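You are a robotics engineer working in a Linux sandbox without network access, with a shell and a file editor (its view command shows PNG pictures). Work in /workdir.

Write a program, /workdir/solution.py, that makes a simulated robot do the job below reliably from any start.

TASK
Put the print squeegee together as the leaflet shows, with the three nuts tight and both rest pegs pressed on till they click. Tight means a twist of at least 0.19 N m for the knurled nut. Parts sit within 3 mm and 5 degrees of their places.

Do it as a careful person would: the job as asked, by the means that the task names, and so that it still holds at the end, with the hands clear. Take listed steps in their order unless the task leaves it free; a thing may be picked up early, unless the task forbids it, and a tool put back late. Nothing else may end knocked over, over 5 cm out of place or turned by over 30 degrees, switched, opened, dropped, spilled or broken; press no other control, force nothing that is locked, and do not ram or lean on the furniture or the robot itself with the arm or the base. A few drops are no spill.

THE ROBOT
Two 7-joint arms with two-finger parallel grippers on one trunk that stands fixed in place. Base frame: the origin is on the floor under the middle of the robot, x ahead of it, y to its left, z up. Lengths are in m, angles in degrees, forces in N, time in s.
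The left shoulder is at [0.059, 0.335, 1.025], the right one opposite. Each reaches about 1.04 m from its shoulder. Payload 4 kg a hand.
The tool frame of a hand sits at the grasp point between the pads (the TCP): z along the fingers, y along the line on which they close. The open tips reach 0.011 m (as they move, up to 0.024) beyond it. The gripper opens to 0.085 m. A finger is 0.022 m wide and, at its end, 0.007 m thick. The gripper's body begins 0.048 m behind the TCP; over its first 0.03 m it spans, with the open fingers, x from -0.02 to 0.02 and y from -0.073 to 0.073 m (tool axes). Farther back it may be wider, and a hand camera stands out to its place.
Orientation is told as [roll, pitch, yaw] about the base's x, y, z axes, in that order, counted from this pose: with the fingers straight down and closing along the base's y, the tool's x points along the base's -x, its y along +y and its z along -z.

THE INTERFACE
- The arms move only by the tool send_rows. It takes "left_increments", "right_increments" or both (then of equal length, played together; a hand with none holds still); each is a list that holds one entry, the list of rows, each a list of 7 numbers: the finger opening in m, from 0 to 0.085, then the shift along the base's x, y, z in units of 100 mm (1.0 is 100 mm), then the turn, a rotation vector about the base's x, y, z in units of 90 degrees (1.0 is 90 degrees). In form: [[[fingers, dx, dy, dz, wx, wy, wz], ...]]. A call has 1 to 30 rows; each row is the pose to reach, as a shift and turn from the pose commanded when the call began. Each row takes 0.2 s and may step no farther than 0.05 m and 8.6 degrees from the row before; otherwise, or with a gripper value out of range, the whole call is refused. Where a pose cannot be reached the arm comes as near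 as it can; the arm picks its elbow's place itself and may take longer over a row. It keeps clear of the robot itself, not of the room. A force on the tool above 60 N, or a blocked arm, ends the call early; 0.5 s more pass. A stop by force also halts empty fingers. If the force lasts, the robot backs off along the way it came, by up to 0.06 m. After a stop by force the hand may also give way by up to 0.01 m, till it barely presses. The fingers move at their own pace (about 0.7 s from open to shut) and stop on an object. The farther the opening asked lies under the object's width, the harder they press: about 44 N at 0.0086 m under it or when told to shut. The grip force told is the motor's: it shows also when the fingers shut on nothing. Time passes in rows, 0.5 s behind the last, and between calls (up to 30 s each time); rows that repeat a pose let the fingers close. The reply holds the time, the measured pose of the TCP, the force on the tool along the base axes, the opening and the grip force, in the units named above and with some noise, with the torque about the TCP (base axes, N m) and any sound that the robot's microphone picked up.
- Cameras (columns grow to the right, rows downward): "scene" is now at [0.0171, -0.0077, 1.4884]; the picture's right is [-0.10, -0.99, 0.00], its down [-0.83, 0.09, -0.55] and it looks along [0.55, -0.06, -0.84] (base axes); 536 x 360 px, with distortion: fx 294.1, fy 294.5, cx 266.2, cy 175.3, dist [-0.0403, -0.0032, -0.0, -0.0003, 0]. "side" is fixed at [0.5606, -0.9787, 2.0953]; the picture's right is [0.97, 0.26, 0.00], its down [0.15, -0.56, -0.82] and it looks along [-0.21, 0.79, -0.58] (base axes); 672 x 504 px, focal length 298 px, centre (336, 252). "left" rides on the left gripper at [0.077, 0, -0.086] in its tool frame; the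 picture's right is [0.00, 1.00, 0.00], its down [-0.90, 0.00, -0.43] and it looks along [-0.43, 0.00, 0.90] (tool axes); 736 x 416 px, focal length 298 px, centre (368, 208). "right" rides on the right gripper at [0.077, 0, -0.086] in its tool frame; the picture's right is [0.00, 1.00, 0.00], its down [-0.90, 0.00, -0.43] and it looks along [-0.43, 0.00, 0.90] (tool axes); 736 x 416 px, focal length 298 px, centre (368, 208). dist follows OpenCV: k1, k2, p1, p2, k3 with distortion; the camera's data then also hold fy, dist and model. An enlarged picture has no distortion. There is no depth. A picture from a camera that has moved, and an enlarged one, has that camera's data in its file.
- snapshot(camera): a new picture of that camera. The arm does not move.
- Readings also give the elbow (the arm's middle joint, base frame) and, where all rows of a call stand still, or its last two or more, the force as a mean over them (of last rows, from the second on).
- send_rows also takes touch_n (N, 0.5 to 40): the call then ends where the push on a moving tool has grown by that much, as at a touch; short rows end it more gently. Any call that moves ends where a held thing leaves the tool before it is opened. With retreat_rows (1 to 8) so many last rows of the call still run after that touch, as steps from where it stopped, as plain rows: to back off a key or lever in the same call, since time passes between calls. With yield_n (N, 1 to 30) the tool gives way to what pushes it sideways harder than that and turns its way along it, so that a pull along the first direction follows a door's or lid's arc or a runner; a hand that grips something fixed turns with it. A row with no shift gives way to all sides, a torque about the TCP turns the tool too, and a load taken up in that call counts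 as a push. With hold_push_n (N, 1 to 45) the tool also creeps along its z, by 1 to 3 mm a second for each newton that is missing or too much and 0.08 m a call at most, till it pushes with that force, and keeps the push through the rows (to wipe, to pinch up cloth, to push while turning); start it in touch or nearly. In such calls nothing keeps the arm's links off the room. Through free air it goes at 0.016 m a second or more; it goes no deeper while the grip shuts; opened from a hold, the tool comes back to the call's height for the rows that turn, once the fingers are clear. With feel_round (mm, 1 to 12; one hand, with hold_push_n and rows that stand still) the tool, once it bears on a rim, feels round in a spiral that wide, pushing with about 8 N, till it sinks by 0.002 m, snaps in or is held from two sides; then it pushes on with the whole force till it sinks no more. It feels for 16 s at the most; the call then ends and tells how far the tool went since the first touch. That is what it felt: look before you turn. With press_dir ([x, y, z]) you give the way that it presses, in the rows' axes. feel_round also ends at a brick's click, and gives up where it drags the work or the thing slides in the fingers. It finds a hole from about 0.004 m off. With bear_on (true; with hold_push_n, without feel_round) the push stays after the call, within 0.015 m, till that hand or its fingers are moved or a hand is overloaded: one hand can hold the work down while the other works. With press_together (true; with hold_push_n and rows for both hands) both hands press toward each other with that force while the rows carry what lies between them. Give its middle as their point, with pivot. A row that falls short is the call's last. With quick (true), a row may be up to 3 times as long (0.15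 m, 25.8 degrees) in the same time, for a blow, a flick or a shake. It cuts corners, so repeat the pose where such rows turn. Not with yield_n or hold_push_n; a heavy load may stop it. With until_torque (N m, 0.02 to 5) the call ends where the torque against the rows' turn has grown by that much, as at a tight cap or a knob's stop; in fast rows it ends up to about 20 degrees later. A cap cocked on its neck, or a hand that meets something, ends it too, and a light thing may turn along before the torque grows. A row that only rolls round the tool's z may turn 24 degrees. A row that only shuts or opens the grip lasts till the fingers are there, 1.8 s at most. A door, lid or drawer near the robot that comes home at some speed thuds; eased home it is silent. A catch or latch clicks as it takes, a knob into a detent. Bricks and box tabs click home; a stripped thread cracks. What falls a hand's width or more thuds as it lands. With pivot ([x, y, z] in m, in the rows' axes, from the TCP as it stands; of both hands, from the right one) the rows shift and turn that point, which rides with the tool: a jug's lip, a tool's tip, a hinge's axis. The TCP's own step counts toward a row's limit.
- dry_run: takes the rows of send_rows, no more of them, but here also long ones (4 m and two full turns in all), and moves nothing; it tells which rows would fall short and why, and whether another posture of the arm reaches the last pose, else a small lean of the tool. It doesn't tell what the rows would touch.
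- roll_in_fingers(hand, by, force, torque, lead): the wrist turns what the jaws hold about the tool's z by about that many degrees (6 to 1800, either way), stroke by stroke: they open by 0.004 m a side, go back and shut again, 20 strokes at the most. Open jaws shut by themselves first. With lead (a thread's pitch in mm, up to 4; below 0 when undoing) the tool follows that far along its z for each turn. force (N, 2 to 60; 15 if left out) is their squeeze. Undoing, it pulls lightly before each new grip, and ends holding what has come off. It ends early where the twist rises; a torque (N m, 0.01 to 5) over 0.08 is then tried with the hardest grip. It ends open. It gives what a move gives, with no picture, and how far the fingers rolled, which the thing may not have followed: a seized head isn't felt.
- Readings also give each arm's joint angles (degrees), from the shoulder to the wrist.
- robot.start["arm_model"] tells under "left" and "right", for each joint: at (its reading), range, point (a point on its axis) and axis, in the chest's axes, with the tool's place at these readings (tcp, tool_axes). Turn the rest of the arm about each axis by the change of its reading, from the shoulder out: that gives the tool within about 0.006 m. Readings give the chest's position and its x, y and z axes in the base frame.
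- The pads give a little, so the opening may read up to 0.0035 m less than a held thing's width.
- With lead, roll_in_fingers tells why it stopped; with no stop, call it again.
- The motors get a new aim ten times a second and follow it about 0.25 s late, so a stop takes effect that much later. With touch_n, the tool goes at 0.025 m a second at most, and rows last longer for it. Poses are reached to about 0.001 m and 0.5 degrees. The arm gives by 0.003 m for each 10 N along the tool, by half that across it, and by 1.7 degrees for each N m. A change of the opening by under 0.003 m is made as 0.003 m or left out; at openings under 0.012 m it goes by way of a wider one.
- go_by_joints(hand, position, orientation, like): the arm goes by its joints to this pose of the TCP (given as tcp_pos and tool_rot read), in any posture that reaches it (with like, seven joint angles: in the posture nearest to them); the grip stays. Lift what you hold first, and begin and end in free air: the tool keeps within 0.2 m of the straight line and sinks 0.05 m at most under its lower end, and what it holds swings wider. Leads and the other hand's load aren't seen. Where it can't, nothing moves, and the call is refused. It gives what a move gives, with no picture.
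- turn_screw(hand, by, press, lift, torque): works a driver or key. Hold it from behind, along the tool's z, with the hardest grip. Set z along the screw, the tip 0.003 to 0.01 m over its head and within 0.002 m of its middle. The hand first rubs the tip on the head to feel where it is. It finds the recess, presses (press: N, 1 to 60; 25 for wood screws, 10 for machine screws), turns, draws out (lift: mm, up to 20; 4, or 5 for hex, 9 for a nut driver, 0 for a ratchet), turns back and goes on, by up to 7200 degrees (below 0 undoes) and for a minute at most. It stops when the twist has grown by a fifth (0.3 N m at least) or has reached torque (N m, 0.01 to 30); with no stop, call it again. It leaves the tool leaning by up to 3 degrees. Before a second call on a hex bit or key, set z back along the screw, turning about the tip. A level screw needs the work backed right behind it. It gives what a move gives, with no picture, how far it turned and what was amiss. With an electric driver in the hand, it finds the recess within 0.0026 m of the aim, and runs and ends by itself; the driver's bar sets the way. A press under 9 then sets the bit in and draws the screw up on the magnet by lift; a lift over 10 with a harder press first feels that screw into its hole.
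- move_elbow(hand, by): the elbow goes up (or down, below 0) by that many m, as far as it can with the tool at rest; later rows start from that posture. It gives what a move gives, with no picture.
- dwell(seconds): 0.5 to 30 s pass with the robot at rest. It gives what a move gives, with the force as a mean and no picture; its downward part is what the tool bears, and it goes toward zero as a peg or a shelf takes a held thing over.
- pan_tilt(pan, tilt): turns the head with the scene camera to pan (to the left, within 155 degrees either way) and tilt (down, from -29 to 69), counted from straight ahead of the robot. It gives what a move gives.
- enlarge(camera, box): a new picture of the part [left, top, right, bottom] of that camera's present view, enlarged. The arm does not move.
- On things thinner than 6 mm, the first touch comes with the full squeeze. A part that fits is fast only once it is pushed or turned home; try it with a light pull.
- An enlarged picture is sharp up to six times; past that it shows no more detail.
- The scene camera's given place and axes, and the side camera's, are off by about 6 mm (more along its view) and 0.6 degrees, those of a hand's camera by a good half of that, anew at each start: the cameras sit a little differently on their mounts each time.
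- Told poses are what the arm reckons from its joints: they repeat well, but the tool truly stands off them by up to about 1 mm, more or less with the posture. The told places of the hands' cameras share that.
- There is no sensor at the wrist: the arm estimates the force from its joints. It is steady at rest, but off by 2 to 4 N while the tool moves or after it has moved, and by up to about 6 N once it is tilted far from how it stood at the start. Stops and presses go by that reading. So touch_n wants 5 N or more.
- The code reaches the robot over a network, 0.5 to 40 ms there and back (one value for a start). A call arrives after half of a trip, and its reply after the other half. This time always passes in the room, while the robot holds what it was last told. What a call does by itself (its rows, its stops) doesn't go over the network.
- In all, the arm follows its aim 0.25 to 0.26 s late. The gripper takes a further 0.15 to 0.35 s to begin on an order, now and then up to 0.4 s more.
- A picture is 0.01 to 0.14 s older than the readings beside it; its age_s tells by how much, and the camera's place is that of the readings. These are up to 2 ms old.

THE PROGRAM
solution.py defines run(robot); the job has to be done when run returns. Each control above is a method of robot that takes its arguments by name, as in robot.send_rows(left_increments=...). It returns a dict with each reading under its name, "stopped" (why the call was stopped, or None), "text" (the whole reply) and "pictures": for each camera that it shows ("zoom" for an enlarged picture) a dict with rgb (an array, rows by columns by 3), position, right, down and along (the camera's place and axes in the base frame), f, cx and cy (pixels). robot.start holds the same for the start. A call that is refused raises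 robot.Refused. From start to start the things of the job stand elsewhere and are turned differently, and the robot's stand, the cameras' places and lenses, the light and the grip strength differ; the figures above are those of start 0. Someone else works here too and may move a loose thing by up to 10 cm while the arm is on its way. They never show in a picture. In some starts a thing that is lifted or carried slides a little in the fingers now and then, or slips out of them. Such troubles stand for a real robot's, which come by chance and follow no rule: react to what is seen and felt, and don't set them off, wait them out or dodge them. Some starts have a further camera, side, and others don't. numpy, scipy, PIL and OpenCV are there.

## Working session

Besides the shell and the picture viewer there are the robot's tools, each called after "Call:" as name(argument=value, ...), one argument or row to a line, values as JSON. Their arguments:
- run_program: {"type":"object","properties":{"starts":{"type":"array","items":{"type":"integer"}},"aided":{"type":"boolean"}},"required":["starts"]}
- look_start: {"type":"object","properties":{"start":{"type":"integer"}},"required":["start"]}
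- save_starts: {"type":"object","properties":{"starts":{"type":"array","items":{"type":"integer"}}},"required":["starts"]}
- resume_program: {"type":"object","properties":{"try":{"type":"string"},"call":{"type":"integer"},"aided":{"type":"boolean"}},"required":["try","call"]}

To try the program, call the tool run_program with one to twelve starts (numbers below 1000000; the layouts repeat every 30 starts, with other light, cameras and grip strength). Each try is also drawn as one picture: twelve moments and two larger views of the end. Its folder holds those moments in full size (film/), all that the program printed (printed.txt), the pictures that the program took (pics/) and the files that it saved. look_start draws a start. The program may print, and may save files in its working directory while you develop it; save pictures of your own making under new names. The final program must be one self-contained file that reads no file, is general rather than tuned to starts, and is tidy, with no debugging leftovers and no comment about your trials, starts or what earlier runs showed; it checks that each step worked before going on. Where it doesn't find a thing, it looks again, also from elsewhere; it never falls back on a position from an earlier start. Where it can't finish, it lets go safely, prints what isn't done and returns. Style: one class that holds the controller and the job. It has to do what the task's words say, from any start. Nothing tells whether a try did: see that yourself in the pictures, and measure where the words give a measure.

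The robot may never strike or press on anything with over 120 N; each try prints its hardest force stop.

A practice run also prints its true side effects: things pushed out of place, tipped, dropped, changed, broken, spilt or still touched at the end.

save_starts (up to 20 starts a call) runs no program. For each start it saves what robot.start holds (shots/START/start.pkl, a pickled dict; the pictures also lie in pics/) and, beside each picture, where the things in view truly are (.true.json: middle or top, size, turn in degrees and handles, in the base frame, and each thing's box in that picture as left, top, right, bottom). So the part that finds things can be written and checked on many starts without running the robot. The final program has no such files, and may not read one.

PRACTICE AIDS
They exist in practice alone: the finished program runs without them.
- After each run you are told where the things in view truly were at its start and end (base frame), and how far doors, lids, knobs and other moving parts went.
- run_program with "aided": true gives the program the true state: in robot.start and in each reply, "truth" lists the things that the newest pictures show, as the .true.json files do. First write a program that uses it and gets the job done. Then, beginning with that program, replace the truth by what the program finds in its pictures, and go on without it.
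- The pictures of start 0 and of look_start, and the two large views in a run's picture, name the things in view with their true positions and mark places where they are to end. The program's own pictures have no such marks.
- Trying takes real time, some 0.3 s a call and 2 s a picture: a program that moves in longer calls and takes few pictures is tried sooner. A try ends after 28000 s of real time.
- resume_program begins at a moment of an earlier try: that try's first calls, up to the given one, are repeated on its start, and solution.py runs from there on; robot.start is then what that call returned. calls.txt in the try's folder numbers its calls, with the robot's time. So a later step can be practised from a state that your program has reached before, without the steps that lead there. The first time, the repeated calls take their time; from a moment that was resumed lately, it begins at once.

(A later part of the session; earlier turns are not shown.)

Call:
run_program(
  starts=[0,4],
)

```text
start 0: the program ran to its end; ended at 1666 s after 672 calls; force stops 0; side effects: none; picture: runs/020_start0/film.png
truly, at the start (base frame, m): squeegee handle middle [0.66, -0.077, 0.757], turned -44.0 degrees; squeegee rubber middle [0.524, -0.142, 0.756], turned -43.0 degrees; clamp bar middle [0.668, 0.048, 0.755], turned -38.0 degrees; knurled nut middle [0.646, -0.25, 0.747], turned 61.0 degrees; knurled nut middle [0.643, -0.168, 0.747], turned 134.0 degrees; knurled nut middle [0.815, -0.095, 0.747], turned 164.0 degrees; rest peg middle [0.442, 0.127, 0.749], turned 90.0 degrees; rest peg middle [0.544, 0.028, 0.749], turned -83.0 degrees; batten rest middle [0.524, -0.142, 0.746], turned -43.0 degrees; batten rest middle [0.668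, 0.048, 0.746], turned -38.0 degrees
truly, at the end (base frame, m): squeegee handle middle [0.665, -0.079, 0.757], turned -45.0 degrees; squeegee rubber middle [0.643, -0.102, 0.752], turned -45.0 degrees; clamp bar middle [0.651, -0.094, 0.76], turned -45.0 degrees; knurled nut middle [0.65, -0.094, 0.771], turned -3.0 degrees; knurled nut middle [0.587, -0.03, 0.771], turned -75.0 degrees; knurled nut middle [0.713, -0.158, 0.771], turned 76.0 degrees; rest peg middle [0.645, -0.035, 0.776], turned -166.0 degrees; rest peg middle [0.552, 0.031, 0.749], turned -160.0 degrees
Setback: the right arm does not reach its aim
Setback: the right arm does not reach its aim
Setback: the right arm does not reach its aim
Setback: the right arm does not reach its aim
Setback: the right arm does not reach its aim
Setback: the right arm does not reach its aim
Setback: the right arm does not reach its aim
Setback: the right arm does not reach its aim
Not done: peg at +45 mm

start 4: the program ran to its end; ended at 252 s after 155 calls; force stops 0; side effects: none; picture: runs/020_start4/film.png
truly, at the start (base frame, m): squeegee handle middle [0.667, 0.006, 0.757], turned 134.0 degrees; squeegee rubber middle [0.613, -0.069, 0.756], turned -40.0 degrees; clamp bar middle [0.77, 0.093, 0.755], turned -48.0 degrees; knurled nut middle [0.617, -0.186, 0.747], turned -50.0 degrees; knurled nut middle [0.758, -0.17, 0.747], turned 14.0 degrees; knurled nut middle [0.505, -0.063, 0.747], turned 12.0 degrees; rest peg middle [0.557, 0.23, 0.749], turned -173.0 degrees; rest peg middle [0.722, 0.05, 0.749], turned -156.0 degrees; batten rest middle [0.613, -0.069, 0.746], turned -40.0 degrees; motor plug middle [0.795, -0.317, 0.746], turned 45.0 degrees; motor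 plug middle [0.839, -0.273, 0.746], turned 45.0 degrees
truly, at the end (base frame, m): squeegee handle middle [0.667, 0.006, 0.757], turned 134.0 degrees; squeegee rubber middle [0.613, -0.069, 0.756], turned -40.0 degrees; clamp bar middle [0.77, 0.093, 0.755], turned -48.0 degrees; knurled nut middle [0.617, -0.186, 0.747], turned -50.0 degrees; knurled nut middle [0.758, -0.17, 0.747], turned 14.0 degrees; knurled nut middle [0.505, -0.063, 0.747], turned 12.0 degrees; rest peg middle [0.557, 0.23, 0.749], turned -173.0 degrees; rest peg middle [0.479, 0.094, 0.752], turned -120.0 degrees
Setback: there is no better place for the handle
Setback: there is no better place for the handle
Setback: there is no better place for the handle
Setback: there is no better place for the handle
Setback: there is no better place for the handle
Setback: there is no better place for the handle
Setback: there is no better place for the handle
Setback: there is no better place for the handle
Not done: rubber, bar, nut at -90 mm, nut at +0 mm, nut at +90 mm, peg at -45 mm, peg at +45 mm
```

```bash
cd /workdir; ls; wc -l src/*.py dev/tail.py; cat src/0_head.py src/1_motion.py
```

```text
__pycache__
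dev
pics
runs
shots
solution.py
src
start0
  129 src/0_head.py
  153 src/1_motion.py
  262 src/2_vision.py
  151 src/3_plan.py
  263 src/4_find.py
  193 src/5_handle.py
  188 src/6_round.py
  173 src/7_fit.py
  107 src/8_job.py
   46 dev/tail.py
 1665 total
"""Puts the print squeegee together: rubber, clamp bar, three knurled nuts, two rest pegs.

Lengths are in mm and angles in degrees. A pose is a 4 x 4 matrix in the base frame.
The handle, the rubber and the bar have their x along the row of studs or holes, with the
middle one at the origin, and their y toward the handle's tube. Their z counts from the table
(handle) or from the top face (rubber, bar). A nut's or peg's z is its axis, from the open end.
"""
import itertools
from functools import partial
from types import SimpleNamespace

import cv2
import numpy as np
from scipy.optimize import least_squares
from scipy.spatial.transform import Rotation

HANDS = ("left", "right")
SIDE = {"left": 1, "right": -1}
FINGERS_DOWN = np.diag([-1.0, 1.0, -1.0, 1.0])
WIDE_OPEN = 85.0
FINGER_WIDTH = 22.0
UPPER_ARM, FOREARM, WRIST_BEHIND_TCP = 421.0, 314.0, 309.0

HALF_LENGTH = 125.0
STUDS = (-90.0, 0.0, 90.0)
PINS = (-45.0, 45.0)
PIN_Y = 38.0
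POSTS = {"nut": [(x, 0.0) for x in STUDS], "peg": [(x, PIN_Y) for x in PINS]}
FLANGE_Y, TUBE_Y = (-15.0, 16.0), (16.0, 57.0)
FLANGE_TOP, TUBE_TOP, STUD_TOP, PIN_TOP = 8.0, 24.0, 30.0, 34.0
REST_TOP = 12.0
BORE_RADIUS = 3.8
PLATES = {
    "rubber": SimpleNamespace(y=(-36.0, 14.0), thick=9.0, hole=3.5, seat=17.0),
    "bar": SimpleNamespace(y=(-14.0, 14.0), thick=7.0, hole=3.3, seat=24.0),
}
# Round parts, as (radius, height) pairs.
SHAPES = {
    "nut": ((7.0, 0.0), (12.1, 4.0), (12.1, 13.6), (11.75, 14.0)),
    "peg": ((8.3, 0.0), (9.0, 0.7), (9.0, 21.0), (6.0, 24.0)),
}
STANDING_GRIP = {"nut": 10.5, "peg": 17.0}  # fingertips below the top
TURNING_GRIP = 18.5  # middle of the pads from the open end of a lying part
ROUND_SPARE = 11.0
TURNING_TILTS = (54, -36)  # of the hand, before and after it turns a part by a right angle
SEATS = {"nut": PLATES["bar"].seat, "peg": TUBE_TOP}
# How far a part that lies on the table may be off along and about its own axes.
FREEDOM = {
    "handle": (8, 8, 1.5, 0.01, 0.1, 4),
    "rubber": (8, 8, 6, 0.5, 2, 4),
    "bar": (8, 8, 6, 0.5, 2, 4),
}
# Things that stay where they are, as boxes in their own frames.
FIXTURES = {
    "rest of rubber": [((-66, 66), (-41, 19), (0, REST_TOP))],
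    "rest of bar": [((-66, 66), (-22, 22), (0, REST_TOP))],
    "leaflet": [((-216, 216), (-6, 120), (0, 288))],
    "turning hand": [((-r, r), (-r, r), z) for r, z in ((30, (0, 40)), (55, (40, 70)), (75, (70, 100)),
                                                        (102, (100, 200)), (60, (200, 450)))],
}
LEAFLET_LEAN = 20.0
WORK_AREA = ((180, 1050), (-480, 450))
MAP_CELL = 4.0
PITCH = 1.0
TIGHT_TORQUE = 0.25
ROUND_AREA = {"nut": 650, "peg": 560}  # as the head's camera sees them, in square mm
# Range of hue, and least saturation, against the table's grey.
COLOUR_OF = {"rubber": "green", "bar": "blue", "nut": "brass", "peg": "red"}
COLOURS = {
    "green": (95, 165, 0.14),
    "blue": (200, 250, 0.42),
    "red": (335, 16, 0.42),
    "brass": (28, 64, 0.33),
}


def frame(position=(0, 0, 0), yaw=0.0, tilt=0.0):
    pose = np.eye(4)
    pose[:3, :3] = Rotation.from_euler("yz", [tilt, yaw], degrees=True).as_matrix()
    pose[:3, 3] = position
    return pose


def stance(position, yaw, tilt=0.0):
    """Pose of a hand whose jaws close level; a positive tilt raises its camera."""
    return frame(position, yaw, tilt) @ FINGERS_DOWN


def nudge(change):
    """Pose from a shift and a rotation vector, six numbers in all."""
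    pose = frame(change[:3])
    pose[:3, :3] = Rotation.from_rotvec(change[3:], degrees=True).as_matrix()
    return pose


def difference(start, goal):
    """Shift and rotation vector, in the base's axes, from one pose to another."""
    turn = Rotation.from_matrix(goal[:3, :3] @ start[:3, :3].T)
    return goal[:3, 3] - start[:3, 3], turn.as_rotvec(degrees=True)


def place(pose, points):
    return np.asarray(points, float) @ pose[:3, :3].T + pose[:3, 3]


def raised(pose, height):
    return frame((0, 0, height)) @ pose


def heading(pose):
    return float(np.degrees(np.arctan2(-pose[0, 1], pose[1, 1])))


def lean(pose):
    return float(np.degrees(np.arccos(np.clip(pose[2, 2], -1, 1))))


def corners(xs, ys, zs):
    return np.array(list(itertools.product(xs, ys, zs)), float)


def kind_of(name):
    return name.split()[0]


FOOTPRINT = corners((-HALF_LENGTH, HALF_LENGTH), (PLATES["rubber"].y[0], TUBE_Y[1]), (0, TUBE_TOP))
inverse, norm = np.linalg.inv, np.linalg.norm


class SqueegeeJob:
    def __init__(self, robot):
        self.robot = robot
        self.now = dict(robot.start)
        self.jaws = {hand: WIDE_OPEN for hand in HANDS}
        self.lens = dict(robot.start["pictures"])
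        self.mount = {hand: inverse(self.pose(hand)) @ self.told_camera(self.lens[hand]) for hand in HANDS}
        self.mount_error = {camera: np.eye(4) for camera in self.lens}
        self.shoulder = {
            hand: 1000 * (np.array(robot.start["arm_model"][hand]["point"][1]) @ np.array(robot.start["chest axes"])
                          + robot.start["chest position"])
            for hand in HANDS
        }
        self.held = {hand: None for hand in HANDS}
        self.table = self.table_top = self.bare = self.clutter = None
        self.parts = {}
        self.calibrated = set()
        self.decoys = []
        self.handled = set()
        self.fitted = set()
        self.done = set()

    # ---------------------------------------------------------------- moving

    @staticmethod
    def require(condition, trouble):
        if not condition:
            raise RuntimeError(trouble)

    def ask(self, control, **arguments):
        reply = getattr(self.robot, control)(**arguments)
        self.now.update(reply)
        return reply

    def pose(self, hand):
        pose = frame(1000 * np.array(self.now[hand + "_tcp_pos"]))
        pose[:3, :3] = Rotation.from_euler("xyz", self.now[hand + "_tool_rot"], degrees=True).as_matrix()
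        return pose @ FINGERS_DOWN

    def opening(self, hand):
        return 1000 * self.now[hand + "_gripper_width"]

    def rows(self, hand, steps):
        """Rows for a list of (shift, rotation vector) steps."""
        return {hand + "_increments": [[
            [self.jaws[hand] / 1000, *(float(v) / 100 for v in shift), *(float(v) / 90 for v in turn)]
            for shift, turn in steps
        ]]}

    def send(self, hand, steps, **options):
        return self.ask("send_rows", **self.rows(hand, steps), **options)

    def arm_shape(self, hand, pose):
        """The arm's stretch from shoulder to wrist, and the wrist's bend and roll, with the elbow out."""
        span = pose[:3, 3] - WRIST_BEHIND_TCP * pose[:3, 2] - self.shoulder[hand]
        stretch = norm(span)
        ahead = span / stretch
        left = np.array([-ahead[1], ahead[0], 0]) / norm(ahead[:2])
        along = (UPPER_ARM ** 2 - FOREARM ** 2 + stretch ** 2) / (2 * stretch)
        aside = np.sqrt(max(UPPER_ARM ** 2 - along ** 2, 0))
        forearm = span - along * ahead - aside * (0.6 * np.cross(ahead, left) + 0.8 * SIDE[hand] * left)
        x, y, z = forearm @ pose[:3, :3] / norm(forearm)
        return stretch, np.degrees(np.arccos(z)), np.degrees(np.arctan2(y, x))

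    def strain(self, hand, pose):
        """Above zero where the pose is out of the arm's comfortable reach; in mm or degrees."""
        stretch, bend, roll = self.arm_shape(hand, pose)
        return max(stretch - 712, 330 - stretch, bend - 110, 20 - bend, abs(roll) - 168)

    def line(self, hand, start, goal, pace=30.0, turn_pace=7.5):
        """Evenly spaced poses up to the goal, turning the way round that the wrist allows."""
        roll = self.arm_shape(hand, goal)[2] - self.arm_shape(hand, start)[2]
        yaw = (heading(goal) - heading(start) - roll + 180) % 360 - 180 + roll
        shift = goal[:3, 3] - start[:3, 3]
        rest = difference(start, frame(yaw=-yaw) @ goal)[1]
        count = max(1, int(np.ceil(max(norm(shift) / pace, np.hypot(yaw, norm(rest) * 1.1) / turn_pace))))
        poses = []
        for share in np.arange(1, count + 1) / count:
            pose = frame(yaw=share * yaw) @ nudge(np.r_[0, 0, 0, share * rest]) @ start
            pose[:3, 3] = start[:3, 3] + share * shift
            poses.append(pose)
        return poses

    def follow(self, hand, poses):
        """Plays the poses one to a row. Tells whether the hand got to the last."""
        for first in range(0, len(poses), 20):
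            before = poses[first - 1] if first else self.pose(hand)
            steps = [difference(before, pose) for pose in poses[first:first + 20]]
            if first + 20 >= len(poses):
                steps.append(steps[-1])
            stopped = self.send(hand, steps)["stopped"]
            self.require(not stopped, f"the {hand} arm was stopped on its way: {stopped}")
        return self.is_at(hand, poses[-1])

    def is_at(self, hand, pose):
        shift, turn = difference(self.pose(hand), pose)
        return norm(shift) < 3 and norm(turn) < 1.5

    def move(self, hand, goal, pace=30.0):
        return self.follow(hand, self.line(hand, self.pose(hand), goal, pace))

    def settle(self, hand, goal):
        """Brings the hand as near to the goal as the arm's steps of 1 mm and 0.5 degrees allow."""
        for _ in range(4):
            shift, turn = difference(self.pose(hand), goal)
            if norm(shift) > 30 or norm(turn) > 7:
                self.move(hand, goal)
                continue
            shift = np.where(np.abs(shift) > 0.55, np.round(shift), 0)
            turn = np.where(np.abs(turn) > 0.3, np.round(2 * turn) / 2, 0)
            if not shift.any() and not turn.any():
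                break
            count = int(norm(shift) // 8) + 1
            self.send(hand, [(shift * min(i / count, 1), turn * min(i / count, 1)) for i in range(1, count + 2)])
        self.require(self.is_at(hand, goal), f"the {hand} arm does not reach its aim")

    def lift(self, hand, height, pace=12.0, **options):
        """Goes straight up, or down if the height is below zero."""
        count = int(np.clip(np.ceil(abs(height) / pace), 1, 29))
        steps = [((0, 0, height * min(i / count, 1)), (0, 0, 0)) for i in range(1, count + 2)]
        return self.send(hand, steps, **options)

    def lower_to(self, hand, height, force=8.0, pace=2.0):
        """Sinks till the TCP is at that height or something stops it. Returns the height it is short by.

        The joints' friction can pass for a touch, so a stop counts only once a firmer try gets no farther.
        """
        for extra in (0, 3, 6, 9, 12):
            before = self.pose(hand)[2, 3]
            stopped = self.lift(hand, height - before, pace, touch_n=force + extra)["stopped"]
            now = self.pose(hand)[2, 3]
            if stopped: self.note("   touch", now - height, before - now, self.now[hand + "_ft_force"], [(k, self.now[k]) for k in self.now if "sound" in k or "hear" in k])
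            if not stopped or now < height + 0.5 or (extra and before - now < 0.8):
                break
        return now - height

    def unwind(self, hand):
        """Rolls the wrist back from near its stop."""
        angle = self.now[hand + "_joint angles"][6]
        if abs(angle) > 110:
            by = SIDE[hand] * (angle - np.sign(angle) * 60)
            self.send(hand, [((0, 0, 0), (0, 0, by * min(i / 8, 1))) for i in range(1, 10)])

    def set_jaws(self, hand, opening):
        self.jaws[hand] = float(np.clip(opening, 0, WIDE_OPEN))
        self.send(hand, [((0, 0, 0), (0, 0, 0))] * 2)
        return self.opening(hand)

    @staticmethod
    def tip_reach(opening):
        """How far the fingertips stand beyond the TCP at this opening."""
        return np.sqrt(57.5 ** 2 - (opening / 2 - 5.5) ** 2) - 33.1
```

```bash
cd /workdir; grep -n "SETBACK\|STEP" runs/020_start0/out.txt | cut -c1-200 | head -40; cat dev/tail.py; cat dev/mk.sh
```

```text
30: 111.2 STEP rubber
41: 140.9 STEP bar
52: 174.6 STEP ['nut', -90.0]
82: 449.8 STEP ['nut', 0.0]
104: 689.7 STEP ['nut', 90.0]
134: 950.3 STEP ['peg', -45.0]
157:1040.6 STEP ['peg', 45.0]
165:1084.3 SETBACK the right arm does not reach its aim ['  File "solution.py", line 1048, in set_down', '  File "solution.py", line 244, in settle', '  File "solution.py", line 157, in require']
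188:1164.8 SETBACK the right arm does not reach its aim ['  File "solution.py", line 1048, in set_down', '  File "solution.py", line 244, in settle', '  File "solution.py", line 157, in require']
212:1241.9 SETBACK the right arm does not reach its aim ['  File "solution.py", line 1048, in set_down', '  File "solution.py", line 244, in settle', '  File "solution.py", line 157, in require']
235:1322.7 SETBACK the right arm does not reach its aim ['  File "solution.py", line 1048, in set_down', '  File "solution.py", line 244, in settle', '  File "solution.py", line 157, in require']
259:1400.6 SETBACK the right arm does not reach its aim ['  File "solution.py", line 1048, in set_down', '  File "solution.py", line 244, in settle', '  File "solution.py", line 157, in require']
282:1478.0 SETBACK the right arm does not reach its aim ['  File "solution.py", line 1048, in set_down', '  File "solution.py", line 244, in settle', '  File "solution.py", line 157, in require']
305:1555.3 SETBACK the right arm does not reach its aim ['  File "solution.py", line 1048, in set_down', '  File "solution.py", line 244, in settle', '  File "solution.py", line 157, in require']
328:1636.8 SETBACK the right arm does not reach its aim ['  File "solution.py", line 1048, in set_down', '  File "solution.py", line 244, in settle', '  File "solution.py", line 157, in require']

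# ---------------- development only
import pickle, time, traceback
np.set_printoptions(precision=2, suppress=True, linewidth=200)
OUT=open('out.txt','w')
def P(*a): print(*a,file=OUT); OUT.flush()
def p6(T): return np.r_[T[:3,3],Rotation.from_matrix(T[:3,:3]).as_euler('xyz',degrees=True)]
def seed(job, truth):
    k={'nut':0,'peg':0}; job.table=740.0
    for t in truth:
        g=frame(np.array(t['centre'])*1000,t['yaw']); n=t['name']
        if n=='squeegee handle': job.parts['handle']=g@frame((0,-21,-17))
        if n=='squeegee rubber': job.parts['rubber']=g@frame((0,11,4.5)); job.parts['rest of rubber']=g@frame((0,11,-16.5))
        if n=='clamp bar': job.parts['bar']=g@frame((0,0,3.5)); job.parts['rest of bar']=g@frame((0,0,-15.5))
        if n=='knurled nut': job.parts['nut %d'%k['nut']]=g@frame((0,0,-7)); k['nut']+=1
        if n=='rest peg': job.parts['peg %d'%k['peg']]=g@frame(tilt=90)@frame((0,0,-12)); k['peg']+=1
        if n=='leaflet': job.parts['leaflet']=g@frame((0,-96.5,-133))@nudge([0,0,0,-20,0,0])
    job.bare=np.full((218,233),70.,np.float32); job.clutter=np.zeros((218,233),np.uint8); xs,ys=np.meshgrid(np.arange(180,1050,4),np.arange(-480,450,4),indexing='ij'); job.bare=np.clip((xs-320-abs(ys))*0.707,0,70)
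def aided_start(robot):
    job=SqueegeeJob(robot)
    for h in HANDS: job.park(h)
    job.ask('pan_tilt',pan=-3,tilt=50); seed(job, job.ask('snapshot',camera='scene')['truth'])
    return job
def save(job,name='state.pkl'):
    pickle.dump({k:v for k,v in job.__dict__.items() if k not in('robot',) and not callable(v)},open(name,'wb'))
SHOTS=[]
def _note(self,*a):
    o=[]
    if a[0]=='STEP': save(self,'step%d.pkl'%len(self.done))
    if a[0] in('inspect','hold'):
        tag,name,match,view,found,pose=a
        im=view.rgb.copy(); im[view.hidden>0]=im[view.hidden>0]*0.75+(30,0,30); im=np.clip(im,0,255).astype(np.uint8)
        s=self.outline_of(name)(place(inverse(found),view.camera[:3,3]))
        for p in self.project(view,place(found,s[:,:3])): cv2.circle(im,tuple(int(v) for v in np.clip(p,-9999,9999)*16),14,(255,0,255),-1,cv2.LINE_AA,4)
        f='v%02d_%s_%s.jpg'%(len(SHOTS),tag,name.replace(' ','')); SHOTS.append(f); cv2.imwrite(f,im[...,::-1],[1,92])
        pickle.dump((name,dict(view.__dict__,rgb=view.rgb.astype(np.float16)),found,pose,list(self.fitted)),open(f[:-3]+'pkl','wb'))
        P('%6.1f'%self.now['t'],f,'match %.2f'%match,'change',p6(inverse(pose)@found),'at',p6(found)); return
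    P('%6.1f'%self.now['t'],*[np.round(np.hstack(x),2) if isinstance(x,tuple) else round(x,2) if isinstance(x,float) else x for x in a])
SqueegeeJob.note=_note
def resumed(robot,path,start):
    st=pickle.load(open(path,'rb')); job=SqueegeeJob.__new__(SqueegeeJob); job.__dict__.update(st); job.robot=robot; job.now.update(robot.start); return job
def R(r,h='right'):
    return 't %.1f stopped=%s pos %s F %s T %s w %.1f | %s'%(r['t'],r['stopped'],np.array(r[h+'_tcp_pos'])*1000,r[h+'_ft_force'],r[h+'_torque'],1000*r[h+'_gripper_width'],' / '.join(l for l in r['text'].split('\n') if not l.startswith(('left','right','t:','chest','head','stopped'))))

EXTRA=()
def TR(job,h): return '' if 'truth' not in job.now else [(t['name'][:10],t['centre'],t['yaw']) for t in job.ask('snapshot',camera=h).get('truth',[]) if t['name'] in('knurled nut','squeegee handle','rest peg') and t['centre'][2]>0.755]
#!/bin/bash
# mk.sh [experiment files]: builds solution.py
cd /workdir; if [ $# -gt 0 ]; then cat src/[0-9]*.py dev/tail.py "$@" > solution.py; else cat src/[0-9]*.py > solution.py; fi; python3 -m py_compile solution.py
```

```bash
cd /workdir; cat src/2_vision.py src/3_plan.py
```

```text
    # ---------------------------------------------------------------- pictures

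    @staticmethod
    def told_camera(picture):
        pose = frame(1000 * np.array(picture["position"]))
        pose[:3, :3] = Rotation.from_matrix(np.c_[picture["right"], picture["down"], picture["along"]]).as_matrix()
        return pose

    def make_view(self, picture, camera):
        told = self.told_camera(picture)
        return SimpleNamespace(
            source=camera,
            rgb=cv2.GaussianBlur(picture["rgb"].astype(np.float32), (0, 0), 0.7),
            told=told,
            camera=told @ self.mount_error[camera],
            f=picture["f"],
            centre=np.array([picture["cx"], picture["cy"]]) - 0.5,
            hidden=np.zeros(picture["rgb"].shape[:2], np.uint8),
        )

    def expected_view(self, camera, pose):
        """The whole view, without a picture, of a camera whose carrier is at this pose."""
        lens = self.lens[camera]
        return SimpleNamespace(camera=pose @ self.mount[camera] @ self.mount_error[camera], f=lens["f"],
                               centre=np.array([lens["cx"], lens["cy"]]) - 0.5,
                               hidden=np.zeros(lens["rgb"].shape[:2], np.uint8))

    def hide(self, view, pose, boxes):
        """Marks what these convex bodies, given by their corners, cover in the picture."""
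        for box in boxes:
            pixels = np.clip(self.project(view, place(pose, box)), -2e4, 2e4)
            cv2.fillConvexPoly(view.hidden, cv2.convexHull(pixels.astype(np.int32)), 1)

    def look(self, camera, points=None):
        """A picture taken at rest and enlarged round the given points."""
        self.ask("dwell", seconds=0.5)
        whole = self.expected_view(camera, self.pose(camera) if camera in HANDS else np.eye(4))
        size = np.array(whole.hidden.shape[::-1])
        pixels = np.clip(self.project(whole, points), 0, size) if points is not None else np.outer((0, 1), size)
        half = size / 2 * max(np.max(np.ptp(pixels, axis=0) / size), 1 / 6)
        middle = np.clip((pixels.min(0) + pixels.max(0)) / 2, half, size - half)
        box = [int(round(v)) for v in (*(middle - half), *(middle + half))]
        view = self.make_view(self.ask("enlarge", camera=camera, box=box)["pictures"]["zoom"], camera)
        if camera in HANDS:
            self.hide(view, self.pose(camera), self.finger_boxes(self.opening(camera)))
        return view

    @staticmethod
    def project(view, points):
        local = (np.asarray(points, float) - view.camera[:3, 3]) @ view.camera[:3, :3]
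        return local[..., :2] / np.maximum(local[..., 2:], 1.0) * view.f + view.centre

    @staticmethod
    def on_level(view, pixels, height):
        """Where the rays through these pixels meet a level plane."""
        pixels = np.asarray(pixels, float)
        rays = np.concatenate([(pixels - view.centre) / view.f, np.ones_like(pixels[..., :1])], -1)
        rays = rays @ view.camera[:3, :3].T
        eye = view.camera[:3, 3]
        return eye + rays * (height - eye[2]) / np.minimum(rays[..., 2:], -1e-3)

    @staticmethod
    def sample(image, pixels):
        grid = pixels.reshape(-1, pixels.shape[-2], 2).astype(np.float32)
        values = cv2.remap(image, grid, None, cv2.INTER_LINEAR, borderMode=cv2.BORDER_REPLICATE)
        return values.reshape(*pixels.shape[:-1], *image.shape[2:])

    def in_sight(self, view, pixels):
        inside = np.all((pixels > 2) & (pixels < np.array(view.hidden.shape[::-1]) - 3), axis=-1)
        return inside & (self.sample(view.hidden, pixels) == 0)

    # ---------------------------------------------------------------- outlines of the parts

    @staticmethod
    def edge(start, end, spacing):
        """Points along a straight edge, each with its direction: rows of six numbers."""
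        start, end = np.array(start, float), np.array(end, float)
        count = max(1, round(norm(end - start) / spacing))
        points = start + np.outer((np.arange(count) + 0.5) / count, end - start)
        return np.c_[points, np.tile((end - start) / norm(end - start), (count, 1))]

    @staticmethod
    def ring(centre, radius, count):
        angles = np.linspace(0, 2 * np.pi, count, endpoint=False)
        cos, sin = np.cos(angles), np.sin(angles)
        return np.c_[centre + radius * np.c_[cos, sin, 0 * cos], -sin, cos, 0 * cos]

    def turned(self, shape, foot=(0, 0, 0)):
        """Points on a round body."""
        return np.vstack([self.ring(np.add(foot, (0, 0, z)), radius, 48)[:, :3] for radius, z in shape])

    @staticmethod
    def silhouette(points, eye, spacing):
        """The outline of a convex body as the eye sees it."""
        ahead = points.mean(0) - eye
        axes = np.linalg.svd(ahead[None])[2][1:]
        flat = (points - eye) @ axes.T / ((points - eye) @ ahead)[:, None] * (ahead @ ahead)
        order = cv2.convexHull(flat.astype(np.float32), returnPoints=False).ravel()
        order = np.r_[order, order[0]]
        along = np.r_[0, np.cumsum(norm(np.diff(flat[order], axis=0), axis=1))]
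        stops = np.arange(spacing / 2, along[-1], spacing)
        behind, before = (np.stack([np.interp((stops + step) % along[-1], along, column)
                                    for column in points[order].T], 1) for step in (-0.25, 0.25))
        return np.c_[(before + behind) / 2, (before - behind) / norm(before - behind, axis=1, keepdims=True)]

    def plate_outline(self, name):
        near, far = PLATES[name].y
        pieces = [self.ring((x, 0, 0), PLATES[name].hole, 24) for x in STUDS]
        pieces += [self.edge((-HALF_LENGTH, y, 0), (HALF_LENGTH, y, 0), 6) for y in (near, far)]
        pieces += [self.edge((x, near + 2, 0), (x, far - 2, 0), 3) for x in (-HALF_LENGTH, HALF_LENGTH)]
        return lambda eye: np.vstack(pieces)

    def post_outline(self, x, y, foot, top, eye, spacing=0.8):
        shape = ((2.9, foot), (2.9, top - 1.3), (1.8, top))
        return self.silhouette(self.turned(shape, (x, y, 0)), eye, spacing)

    def handle_outline(self, eye):
        """Edges of the handle that are in sight with the parts fitted so far."""
        covered = max([FLANGE_TOP] + [PLATES[name].seat for name in PLATES if name in self.fitted])
        pieces = [self.post_outline(x, PIN_Y, TUBE_TOP, PIN_TOP, eye) for x in PINS if ("peg", x) not in self.fitted]
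        pieces += [self.edge((x, TUBE_Y[0] + 2, TUBE_TOP), (x, TUBE_Y[1] - 3, TUBE_TOP), 3)
                   for x in (-HALF_LENGTH - 0.4, HALF_LENGTH + 0.4)]
        low = [self.post_outline(x, 0, covered, STUD_TOP, eye) for x in STUDS if ("nut", x) not in self.fitted]
        for kind, x in sorted(self.done - set(PLATES)):
            foot = (x, 0 if kind == "nut" else PIN_Y, SEATS[kind])
            pieces.append(self.silhouette(self.turned(SHAPES[kind], foot), eye, 2.5))
        if "bar" in self.fitted:
            pieces += [self.edge((-HALF_LENGTH, y, covered), (HALF_LENGTH, y, covered), 12) for y in PLATES["bar"].y]
        if covered == FLANGE_TOP:
            end, front = HALF_LENGTH - 0.4, FLANGE_Y[0] + 0.5
            low.append(self.edge((-end, front, covered), (end, front, covered), 6))
            low += [self.edge((x, front, covered), (x, FLANGE_Y[1], covered), 3) for x in (-end, end)]
        for piece in low:
            share = np.clip((TUBE_TOP - piece[:, 2]) / (eye[2] - piece[:, 2]), 0, 1)
            pieces.append(piece[piece[:, 1] + share * (eye[1] - piece[:, 1]) < TUBE_Y[0] - 1])
        return np.vstack(pieces)

    def round_outline(self, kind):
        body = self.turned(SHAPES[kind])
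        foot, top = SHAPES[kind][0], SHAPES[kind][-1]

        def outline(eye):
            rim, aside = self.silhouette(body, eye, 1.0), norm(eye[:2])
            if kind == "nut" and eye[2] - top[1] > aside / 2:
                face = [self.ring((0, 0, top[1]), top[0], 77), self.ring((0, 0, top[1]), BORE_RADIUS, 40)]
                return np.vstack([rim[rim[:, 2] < top[1] - 0.5][::3]] + face)
            if -eye[2] > aside:
                return np.vstack([rim, self.ring((0, 0, 0), foot[0], 30), self.ring((0, 0, 0), BORE_RADIUS, 30)])
            return rim

        return outline

    def outline_of(self, name):
        kind = kind_of(name)
        if kind == "handle":
            return self.handle_outline
        return self.plate_outline(kind) if kind in PLATES else self.round_outline(kind)

    # ---------------------------------------------------------------- fitting outlines to pictures

    def find_edges(self, view, outline, pose, reach):
        """For each visible point of the outline: its normal, and how far off the picture's edge lies along it."""
        eye = place(inverse(pose), view.camera[:3, 3])
        samples = outline(eye)
        points, tangents = samples[:, :3], samples[:, 3:]
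        normals = np.cross(points - eye, tangents)
        normals /= norm(normals, axis=1, keepdims=True)
        pixel = np.median(place(inverse(view.camera) @ pose, points)[:, 2]) / view.f
        step = max(pixel / 2, 0.06)
        count = int(max(reach, 1.5 * pixel) / step) + 2
        offsets = step * np.arange(-count, count + 1)
        lines = points[:, None] + offsets[:, None] * normals[:, None]
        profile = sum(self.sample(view.rgb, self.project(view, place(pose, lines + side * tangents[:, None])))
                      for side in (-0.3, 0, 0.3)) / 3
        slope = norm(profile[:, 2:] - profile[:, :-2], axis=2) * max(pixel, 0.2) / (2 * step)
        peaks = (slope[:, 1:-1] >= slope[:, 2:]) & (slope[:, 1:-1] > slope[:, :-2])
        merit = peaks * slope[:, 1:-1] * np.exp(-(offsets[2:-2] / offsets[-1]) ** 2)
        best, rows = merit.argmax(1) + 1, np.arange(len(points))
        left, top, right = (slope[rows, best + i] for i in (-1, 0, 1))
        gaps = offsets[best + 1] + step * np.clip((right - left) / (2 * (2 * top - left - right) + 1e-6), -1, 1)
        weights = np.clip((merit.max(1) - 3) / 12, 0, 1)
        seen = self.in_sight(view, self.project(view, place(pose, lines[:, [0, count, -1]]))).all(1)
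        return points[seen], normals[seen], gaps[seen], weights[seen], np.full(seen.sum(), max(pixel, 0.35))

    def fit(self, views, outline, pose, freedom, reaches=(2.5, 1.5, 1.0, 0.7, 0.7)):
        """Lays the outline on the pictures' edges. Freedom: how far the pose may be off along and about its axes.

        Returns the pose and the share of the outline that lies on an edge.
        """
        total = np.zeros(6)
        prior = np.diag(1 / np.maximum(freedom, 1e-3) ** 2)
        for reach in reaches:
            found = [self.find_edges(view, outline, pose @ nudge(total), reach) for view in views]
            points, normals, gaps, weights, slack = (np.concatenate(column) for column in zip(*found))
            if len(points) < 20:
                return pose, 0.0
            slopes = np.c_[normals, np.radians(np.cross(points, normals))]
            change = np.zeros(6)
            for _ in range(5):
                trust = weights / (1 + ((gaps - slopes @ change) / np.maximum(reach / 3, slack / 2)) ** 2) ** 2
                weighted = slopes.T * trust / 0.6 ** 2
                change = np.linalg.solve(weighted @ slopes + prior, weighted @ gaps - prior @ total)
            total += change
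        return pose @ nudge(total), float(np.mean(weights * (np.abs(gaps - slopes @ change) < slack + 0.25)))

    def search(self, view, outline, pose, span, turn, step=1.0):
        """The level shift and turn of the pose, within these limits, that best lays the outline on edges."""
        samples = outline(place(inverse(pose), view.camera[:3, 3]))
        samples = samples[::len(samples) // 250 + 1]
        points, tangents = place(pose, samples[:, :3]), samples[:, 3:] @ pose[:3, :3].T
        along = self.project(view, points + 0.1 * tangents) - self.project(view, points)
        down, right = (along / norm(along, axis=1, keepdims=True) * (-1, 1)).T
        blur = max(0.5, 0.5 * step * view.f / place(inverse(view.camera), pose[:3, 3])[2])
        image = cv2.GaussianBlur(view.rgb, (0, 0), blur)
        dx, dy = (cv2.Sobel(image, cv2.CV_32F, *order) * max(blur, 1) / 8 for order in ((1, 0), (0, 1)))
        tensor = np.dstack([(dx * dx).sum(2), (dx * dy).sum(2), (dy * dy).sum(2)]) * (view.hidden == 0)[..., None]
        tensor[[0, -1]] = tensor[:, [0, -1]] = 0
        across = np.stack([right ** 2, 2 * right * down, down ** 2], 1)
        lengthwise = np.stack([down ** 2, -2 * right * down, right ** 2], 1)
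        grid = np.arange(-span, span + step / 2, step)
        shifts = corners(grid, grid, [0])
        size = np.max(norm(points - points.mean(0), axis=1))
        best = (-np.inf, pose)
        for yaw in np.linspace(-turn, turn, 2 * int(np.radians(turn) * size / step) + 1):
            spin = frame(pose[:3, 3], yaw) @ frame(-pose[:3, 3])
            values = self.sample(tensor, self.project(view, place(spin, points) + shifts[:, None]))
            strength = [np.sqrt(np.abs((values * weights).sum(2))) for weights in (across, lengthwise)]
            scores = np.tanh(np.maximum(strength[0] - strength[1], 0) / 15).mean(1)
            if scores.max() > best[0]:
                best = (scores.max(), frame(shifts[scores.argmax()]) @ spin @ pose)
        return best[1]

    # ---------------------------------------------------------------- colours

    @staticmethod
    def balanced(rgb):
        """The picture scaled so that its commonest grey, the table's, reads 1."""
        pixels = rgb[::4, ::4].reshape(-1, 3)
        top = pixels.max(1)
        grey = pixels[(top > 60) & (top < 250) & (pixels.min(1) > 0.68 * top)]
        return rgb / (np.median(grey, axis=0) if len(grey) > 50 else np.float32(170))

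    def colour_mask(self, rgb, colour):
        low, high, least = COLOURS[colour]
        hue, saturation, value = cv2.split(cv2.cvtColor(self.balanced(rgb), cv2.COLOR_RGB2HSV))
        return ((hue - low) % 360 <= (high - low) % 360) & (saturation > least) & (saturation * value > 0.11)

    def patches(self, view, colour, height):
        """Patches of a colour, measured on the level plane at that height."""
        mask = (self.colour_mask(view.rgb, colour) & (view.hidden == 0)).astype(np.uint8)
        found = []
        for contour in cv2.findContours(mask, cv2.RETR_EXTERNAL, cv2.CHAIN_APPROX_NONE)[0]:
            if cv2.contourArea(contour) < 12:
                continue
            rim = self.on_level(view, contour[:, 0], height)[:, :2].astype(np.float32)
            middle, (length, width), yaw = cv2.minAreaRect(rim)
            if width > length:
                length, width, yaw = width, length, yaw + 90
            found.append(SimpleNamespace(middle=np.array([*middle, height]), length=length, width=width, yaw=yaw,
                                         area=cv2.contourArea(rim), contour=contour))
        return found

    # ---------------------------------------------------------------- room for the hands

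    def finger_boxes(self, opening):
        """Corners of the fingers' links and of the palm, in the tool frame."""
        tip, inner = self.tip_reach(opening), opening / 2
        boxes = [corners((-20, 20), (-40, 40), (-100, -48))]
        for side in (-1, 1):
            boxes.append(corners((-11.5, 11.5), (side * inner, side * (inner + 7.5)), (tip - 40, tip)))
            knuckle = corners((-14, 14), (side * inner, side * (inner + 31)), (tip - 56, tip - 39))
            link = corners((-20, 20), (side * 12, side * 68), (-63 - opening / 3, 0))
            link[1::2] = knuckle[::2]
            boxes += [knuckle, link]
        return boxes

    @staticmethod
    def skin(box, spacing):
        """Points over the faces of a body with eight corners."""
        counts = [int(norm(box[step] - box[0]) / spacing) + 2 for step in (4, 2, 1)]
        shares = corners(*(np.linspace(0, 1, count) for count in counts))
        shares = shares[((shares == 0) | (shares == 1)).any(1)]
        return np.prod(1 - np.abs(shares[:, None] - corners((0, 1), (0, 1), (0, 1))), axis=2) @ box

    def hand_points(self, opening):
        """Points over the whole hand, with its camera and the wrist, in the tool frame."""
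        boxes = self.finger_boxes(opening) + [
            corners((64, 100), (-14, 14), (-118, -83)),
            corners((35, 80), (-48, 48), (-172, -134)),
            corners((-56, -35), (-20, 20), (-123, -84)),
        ]
        wrist = [self.ring((0, 0, z), 39 if z > -160 else 48, 14)[:, :3] for z in range(-100, -360, -28)]
        return np.vstack([self.skin(box, 6 if box[:, 2].max() > 0 else 16) for box in boxes] + wrist)

    @staticmethod
    def plate_box(name):
        return corners((-HALF_LENGTH, HALF_LENGTH), PLATES[name].y, (-PLATES[name].thick, 0))

    def handle_boxes(self):
        """The handle with all that has been fitted to it, in the handle's frame."""
        ends = (-HALF_LENGTH, HALF_LENGTH)
        boxes = [corners(ends, FLANGE_Y, (0, FLANGE_TOP)), corners(ends, TUBE_Y, (0, TUBE_TOP))]
        boxes += [self.plate_box(name) + (0, 0, PLATES[name].seat) for name in PLATES if name in self.fitted]
        for kind, x, y, top in [("nut", x, 0, STUD_TOP) for x in STUDS] + [("peg", x, PIN_Y, PIN_TOP) for x in PINS]:
            radius = 3
            if (kind, x) in self.fitted:
                radius, top = SHAPES[kind][1][0], SEATS[kind] + SHAPES[kind][-1][1]
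            boxes.append(corners((x - radius, x + radius), (y - radius, y + radius), (0, top)))
        return boxes

    def part_boxes(self, name):
        kind = kind_of(name)
        if kind == "handle":
            return self.handle_boxes()
        if kind in PLATES:
            return [self.plate_box(kind)]
        if kind in SHAPES:
            radius, height = SHAPES[kind][1][0], SHAPES[kind][-1][1]
            return [corners((-radius, radius), (-radius, radius), (0, height))]
        return [corners(*box) for box in FIXTURES[name]]

    def extent(self, name, margin):
        """Corners of a box round a part, in its own frame."""
        points = np.vstack(self.part_boxes(name))
        return corners(*zip(points.min(0) - (margin, margin, 0), points.max(0) + (margin, margin, 0)))

    @staticmethod
    def as_obstacles(pose, boxes):
        """Each box of a thing at this pose, as the way into the box's frame and its half sizes."""
        return [(inverse(pose @ frame(box.mean(0))), np.ptp(box, axis=0) / 2) for box in boxes]

    def obstacles(self, without=()):
        carried = [held.name for held in self.held.values() if held]
        return [obstacle for name, pose in self.parts.items() if name not in without and name not in carried
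                for obstacle in self.as_obstacles(pose, self.part_boxes(name))]

    @staticmethod
    def clearance(points, obstacles):
        """The least distance from the points to the obstacles; below zero inside one."""
        least = 100.0
        for into, half in obstacles:
            beyond = np.abs(place(into, points)) - half
            inside = beyond.max(1).min()
            if inside < least:
                least = min(least, inside if inside < 0 else norm(np.maximum(beyond, 0), axis=1).min())
        return least

    def loaded_hand(self, hand):
        """Points over the hand as it is now and over what it holds, in the tool frame."""
        points = [self.hand_points(max(self.opening(hand), self.jaws[hand]))]
        if self.held[hand]:
            points += [place(self.held[hand].pose, self.skin(box, 12)) for box in self.part_boxes(self.held[hand].name)]
        return np.vstack(points)

    def travel(self, hand, goal):
        """Takes the hand to the goal over the things on the table, by the lowest way that is clear."""
        start, points, obstacles = self.pose(hand), self.loaded_hand(hand), self.obstacles()
        pace = 25.0 if self.held[hand] else 40.0
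        lowest = [place(pose, points)[:, 2].min() - self.table for pose in (start, goal)]
        back = np.r_[self.shoulder[hand][:2] - (start[:2, 3] + goal[:2, 3]) / 2, 0]
        routes = []
        for height, retreat in ((0, 0), (45, 0), (60, 0), (100, 0), (60, 70), (120, 70), (140, 150), (250, 200)):
            high = [raised(pose, max(0, height - low)) for pose, low in zip((start, goal), lowest)]
            over = self.line(hand, *high, pace)
            for share, pose in zip(np.linspace(0, 1, len(over) + 1)[1:], over):
                pose[:3, 3] += back / norm(back) * retreat * np.sin(np.pi * share)
            room = min(self.clearance(place(pose, points), obstacles) for pose in high + over)
            ends = min(self.clearance(place(pose, points), obstacles) for pose in (start, goal))
            floor = min(place(pose, points)[:, 2].min() for pose in high + over) - self.table
            strain = max(max(self.arm_shape(hand, pose)[0] for pose in over) - 725, 0)
            routes.append((min(room, floor, 14, ends + 10) - strain / 3 - len(routes) / 10, high, over))
            if min(room, floor) >= 14 and not strain:
                break
        _, high, over = max(routes, key=lambda route: route[0])
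        poses = [start]
        for pose in [high[0]] + over + [goal]:
            if norm(pose - poses[-1]) > 1e-6:
                poses += self.line(hand, poses[-1], pose, pace * 1.2, 8.2)
        return self.follow(hand, poses[1:] or [goal]) or self.move(hand, goal)

    def park(self, hand):
        """Takes the hand back beside the trunk, out of the other's way and of the head camera's sight."""
        home = stance((330, 450 * SIDE[hand], self.shoulder[hand][2] + 80), 70 * SIDE[hand])
        if self.is_at(hand, home):
            return
        if self.table is None or not self.travel(hand, home):
            self.lift(hand, max(0, home[2, 3] - self.pose(hand)[2, 3]), 30)
            self.move(hand, home, 40)

    def use(self, hand):
        for other in HANDS:
            if other != hand:
                self.park(other)

    def viewpoint(self, hand, near, points, heights):
        """A clear pose, turned like the given one and close above it, from which the camera sees most of the points."""
        body, obstacles = self.loaded_hand(hand), self.obstacles()
        blinds = self.finger_boxes(self.jaws[hand] if not self.held[hand] else self.opening(hand))
        if self.held[hand]:
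            blinds += [place(self.held[hand].pose, box) for box in self.part_boxes(self.held[hand].name)]
        view = self.expected_view(hand, np.eye(4))
        self.hide(view, np.eye(4), blinds)
        options = []
        for x, y, z in corners((0, -25, -50, -80, 30), (0, -35, 35, -65, 65), heights):
            pose = frame(place(frame(yaw=heading(near)), (x, y, z))) @ near
            seen = self.in_sight(view, self.project(view, place(inverse(pose), points))).mean()
            options.append((100 * seen - norm((x, y, z)) / 10 - max(self.strain(hand, pose), 0), pose))
        options.sort(key=lambda option: -option[0])
        for _, pose in options:
            if self.clearance(place(pose, body), obstacles) > 10:
                return pose
        return raised(near, max(heights))
```

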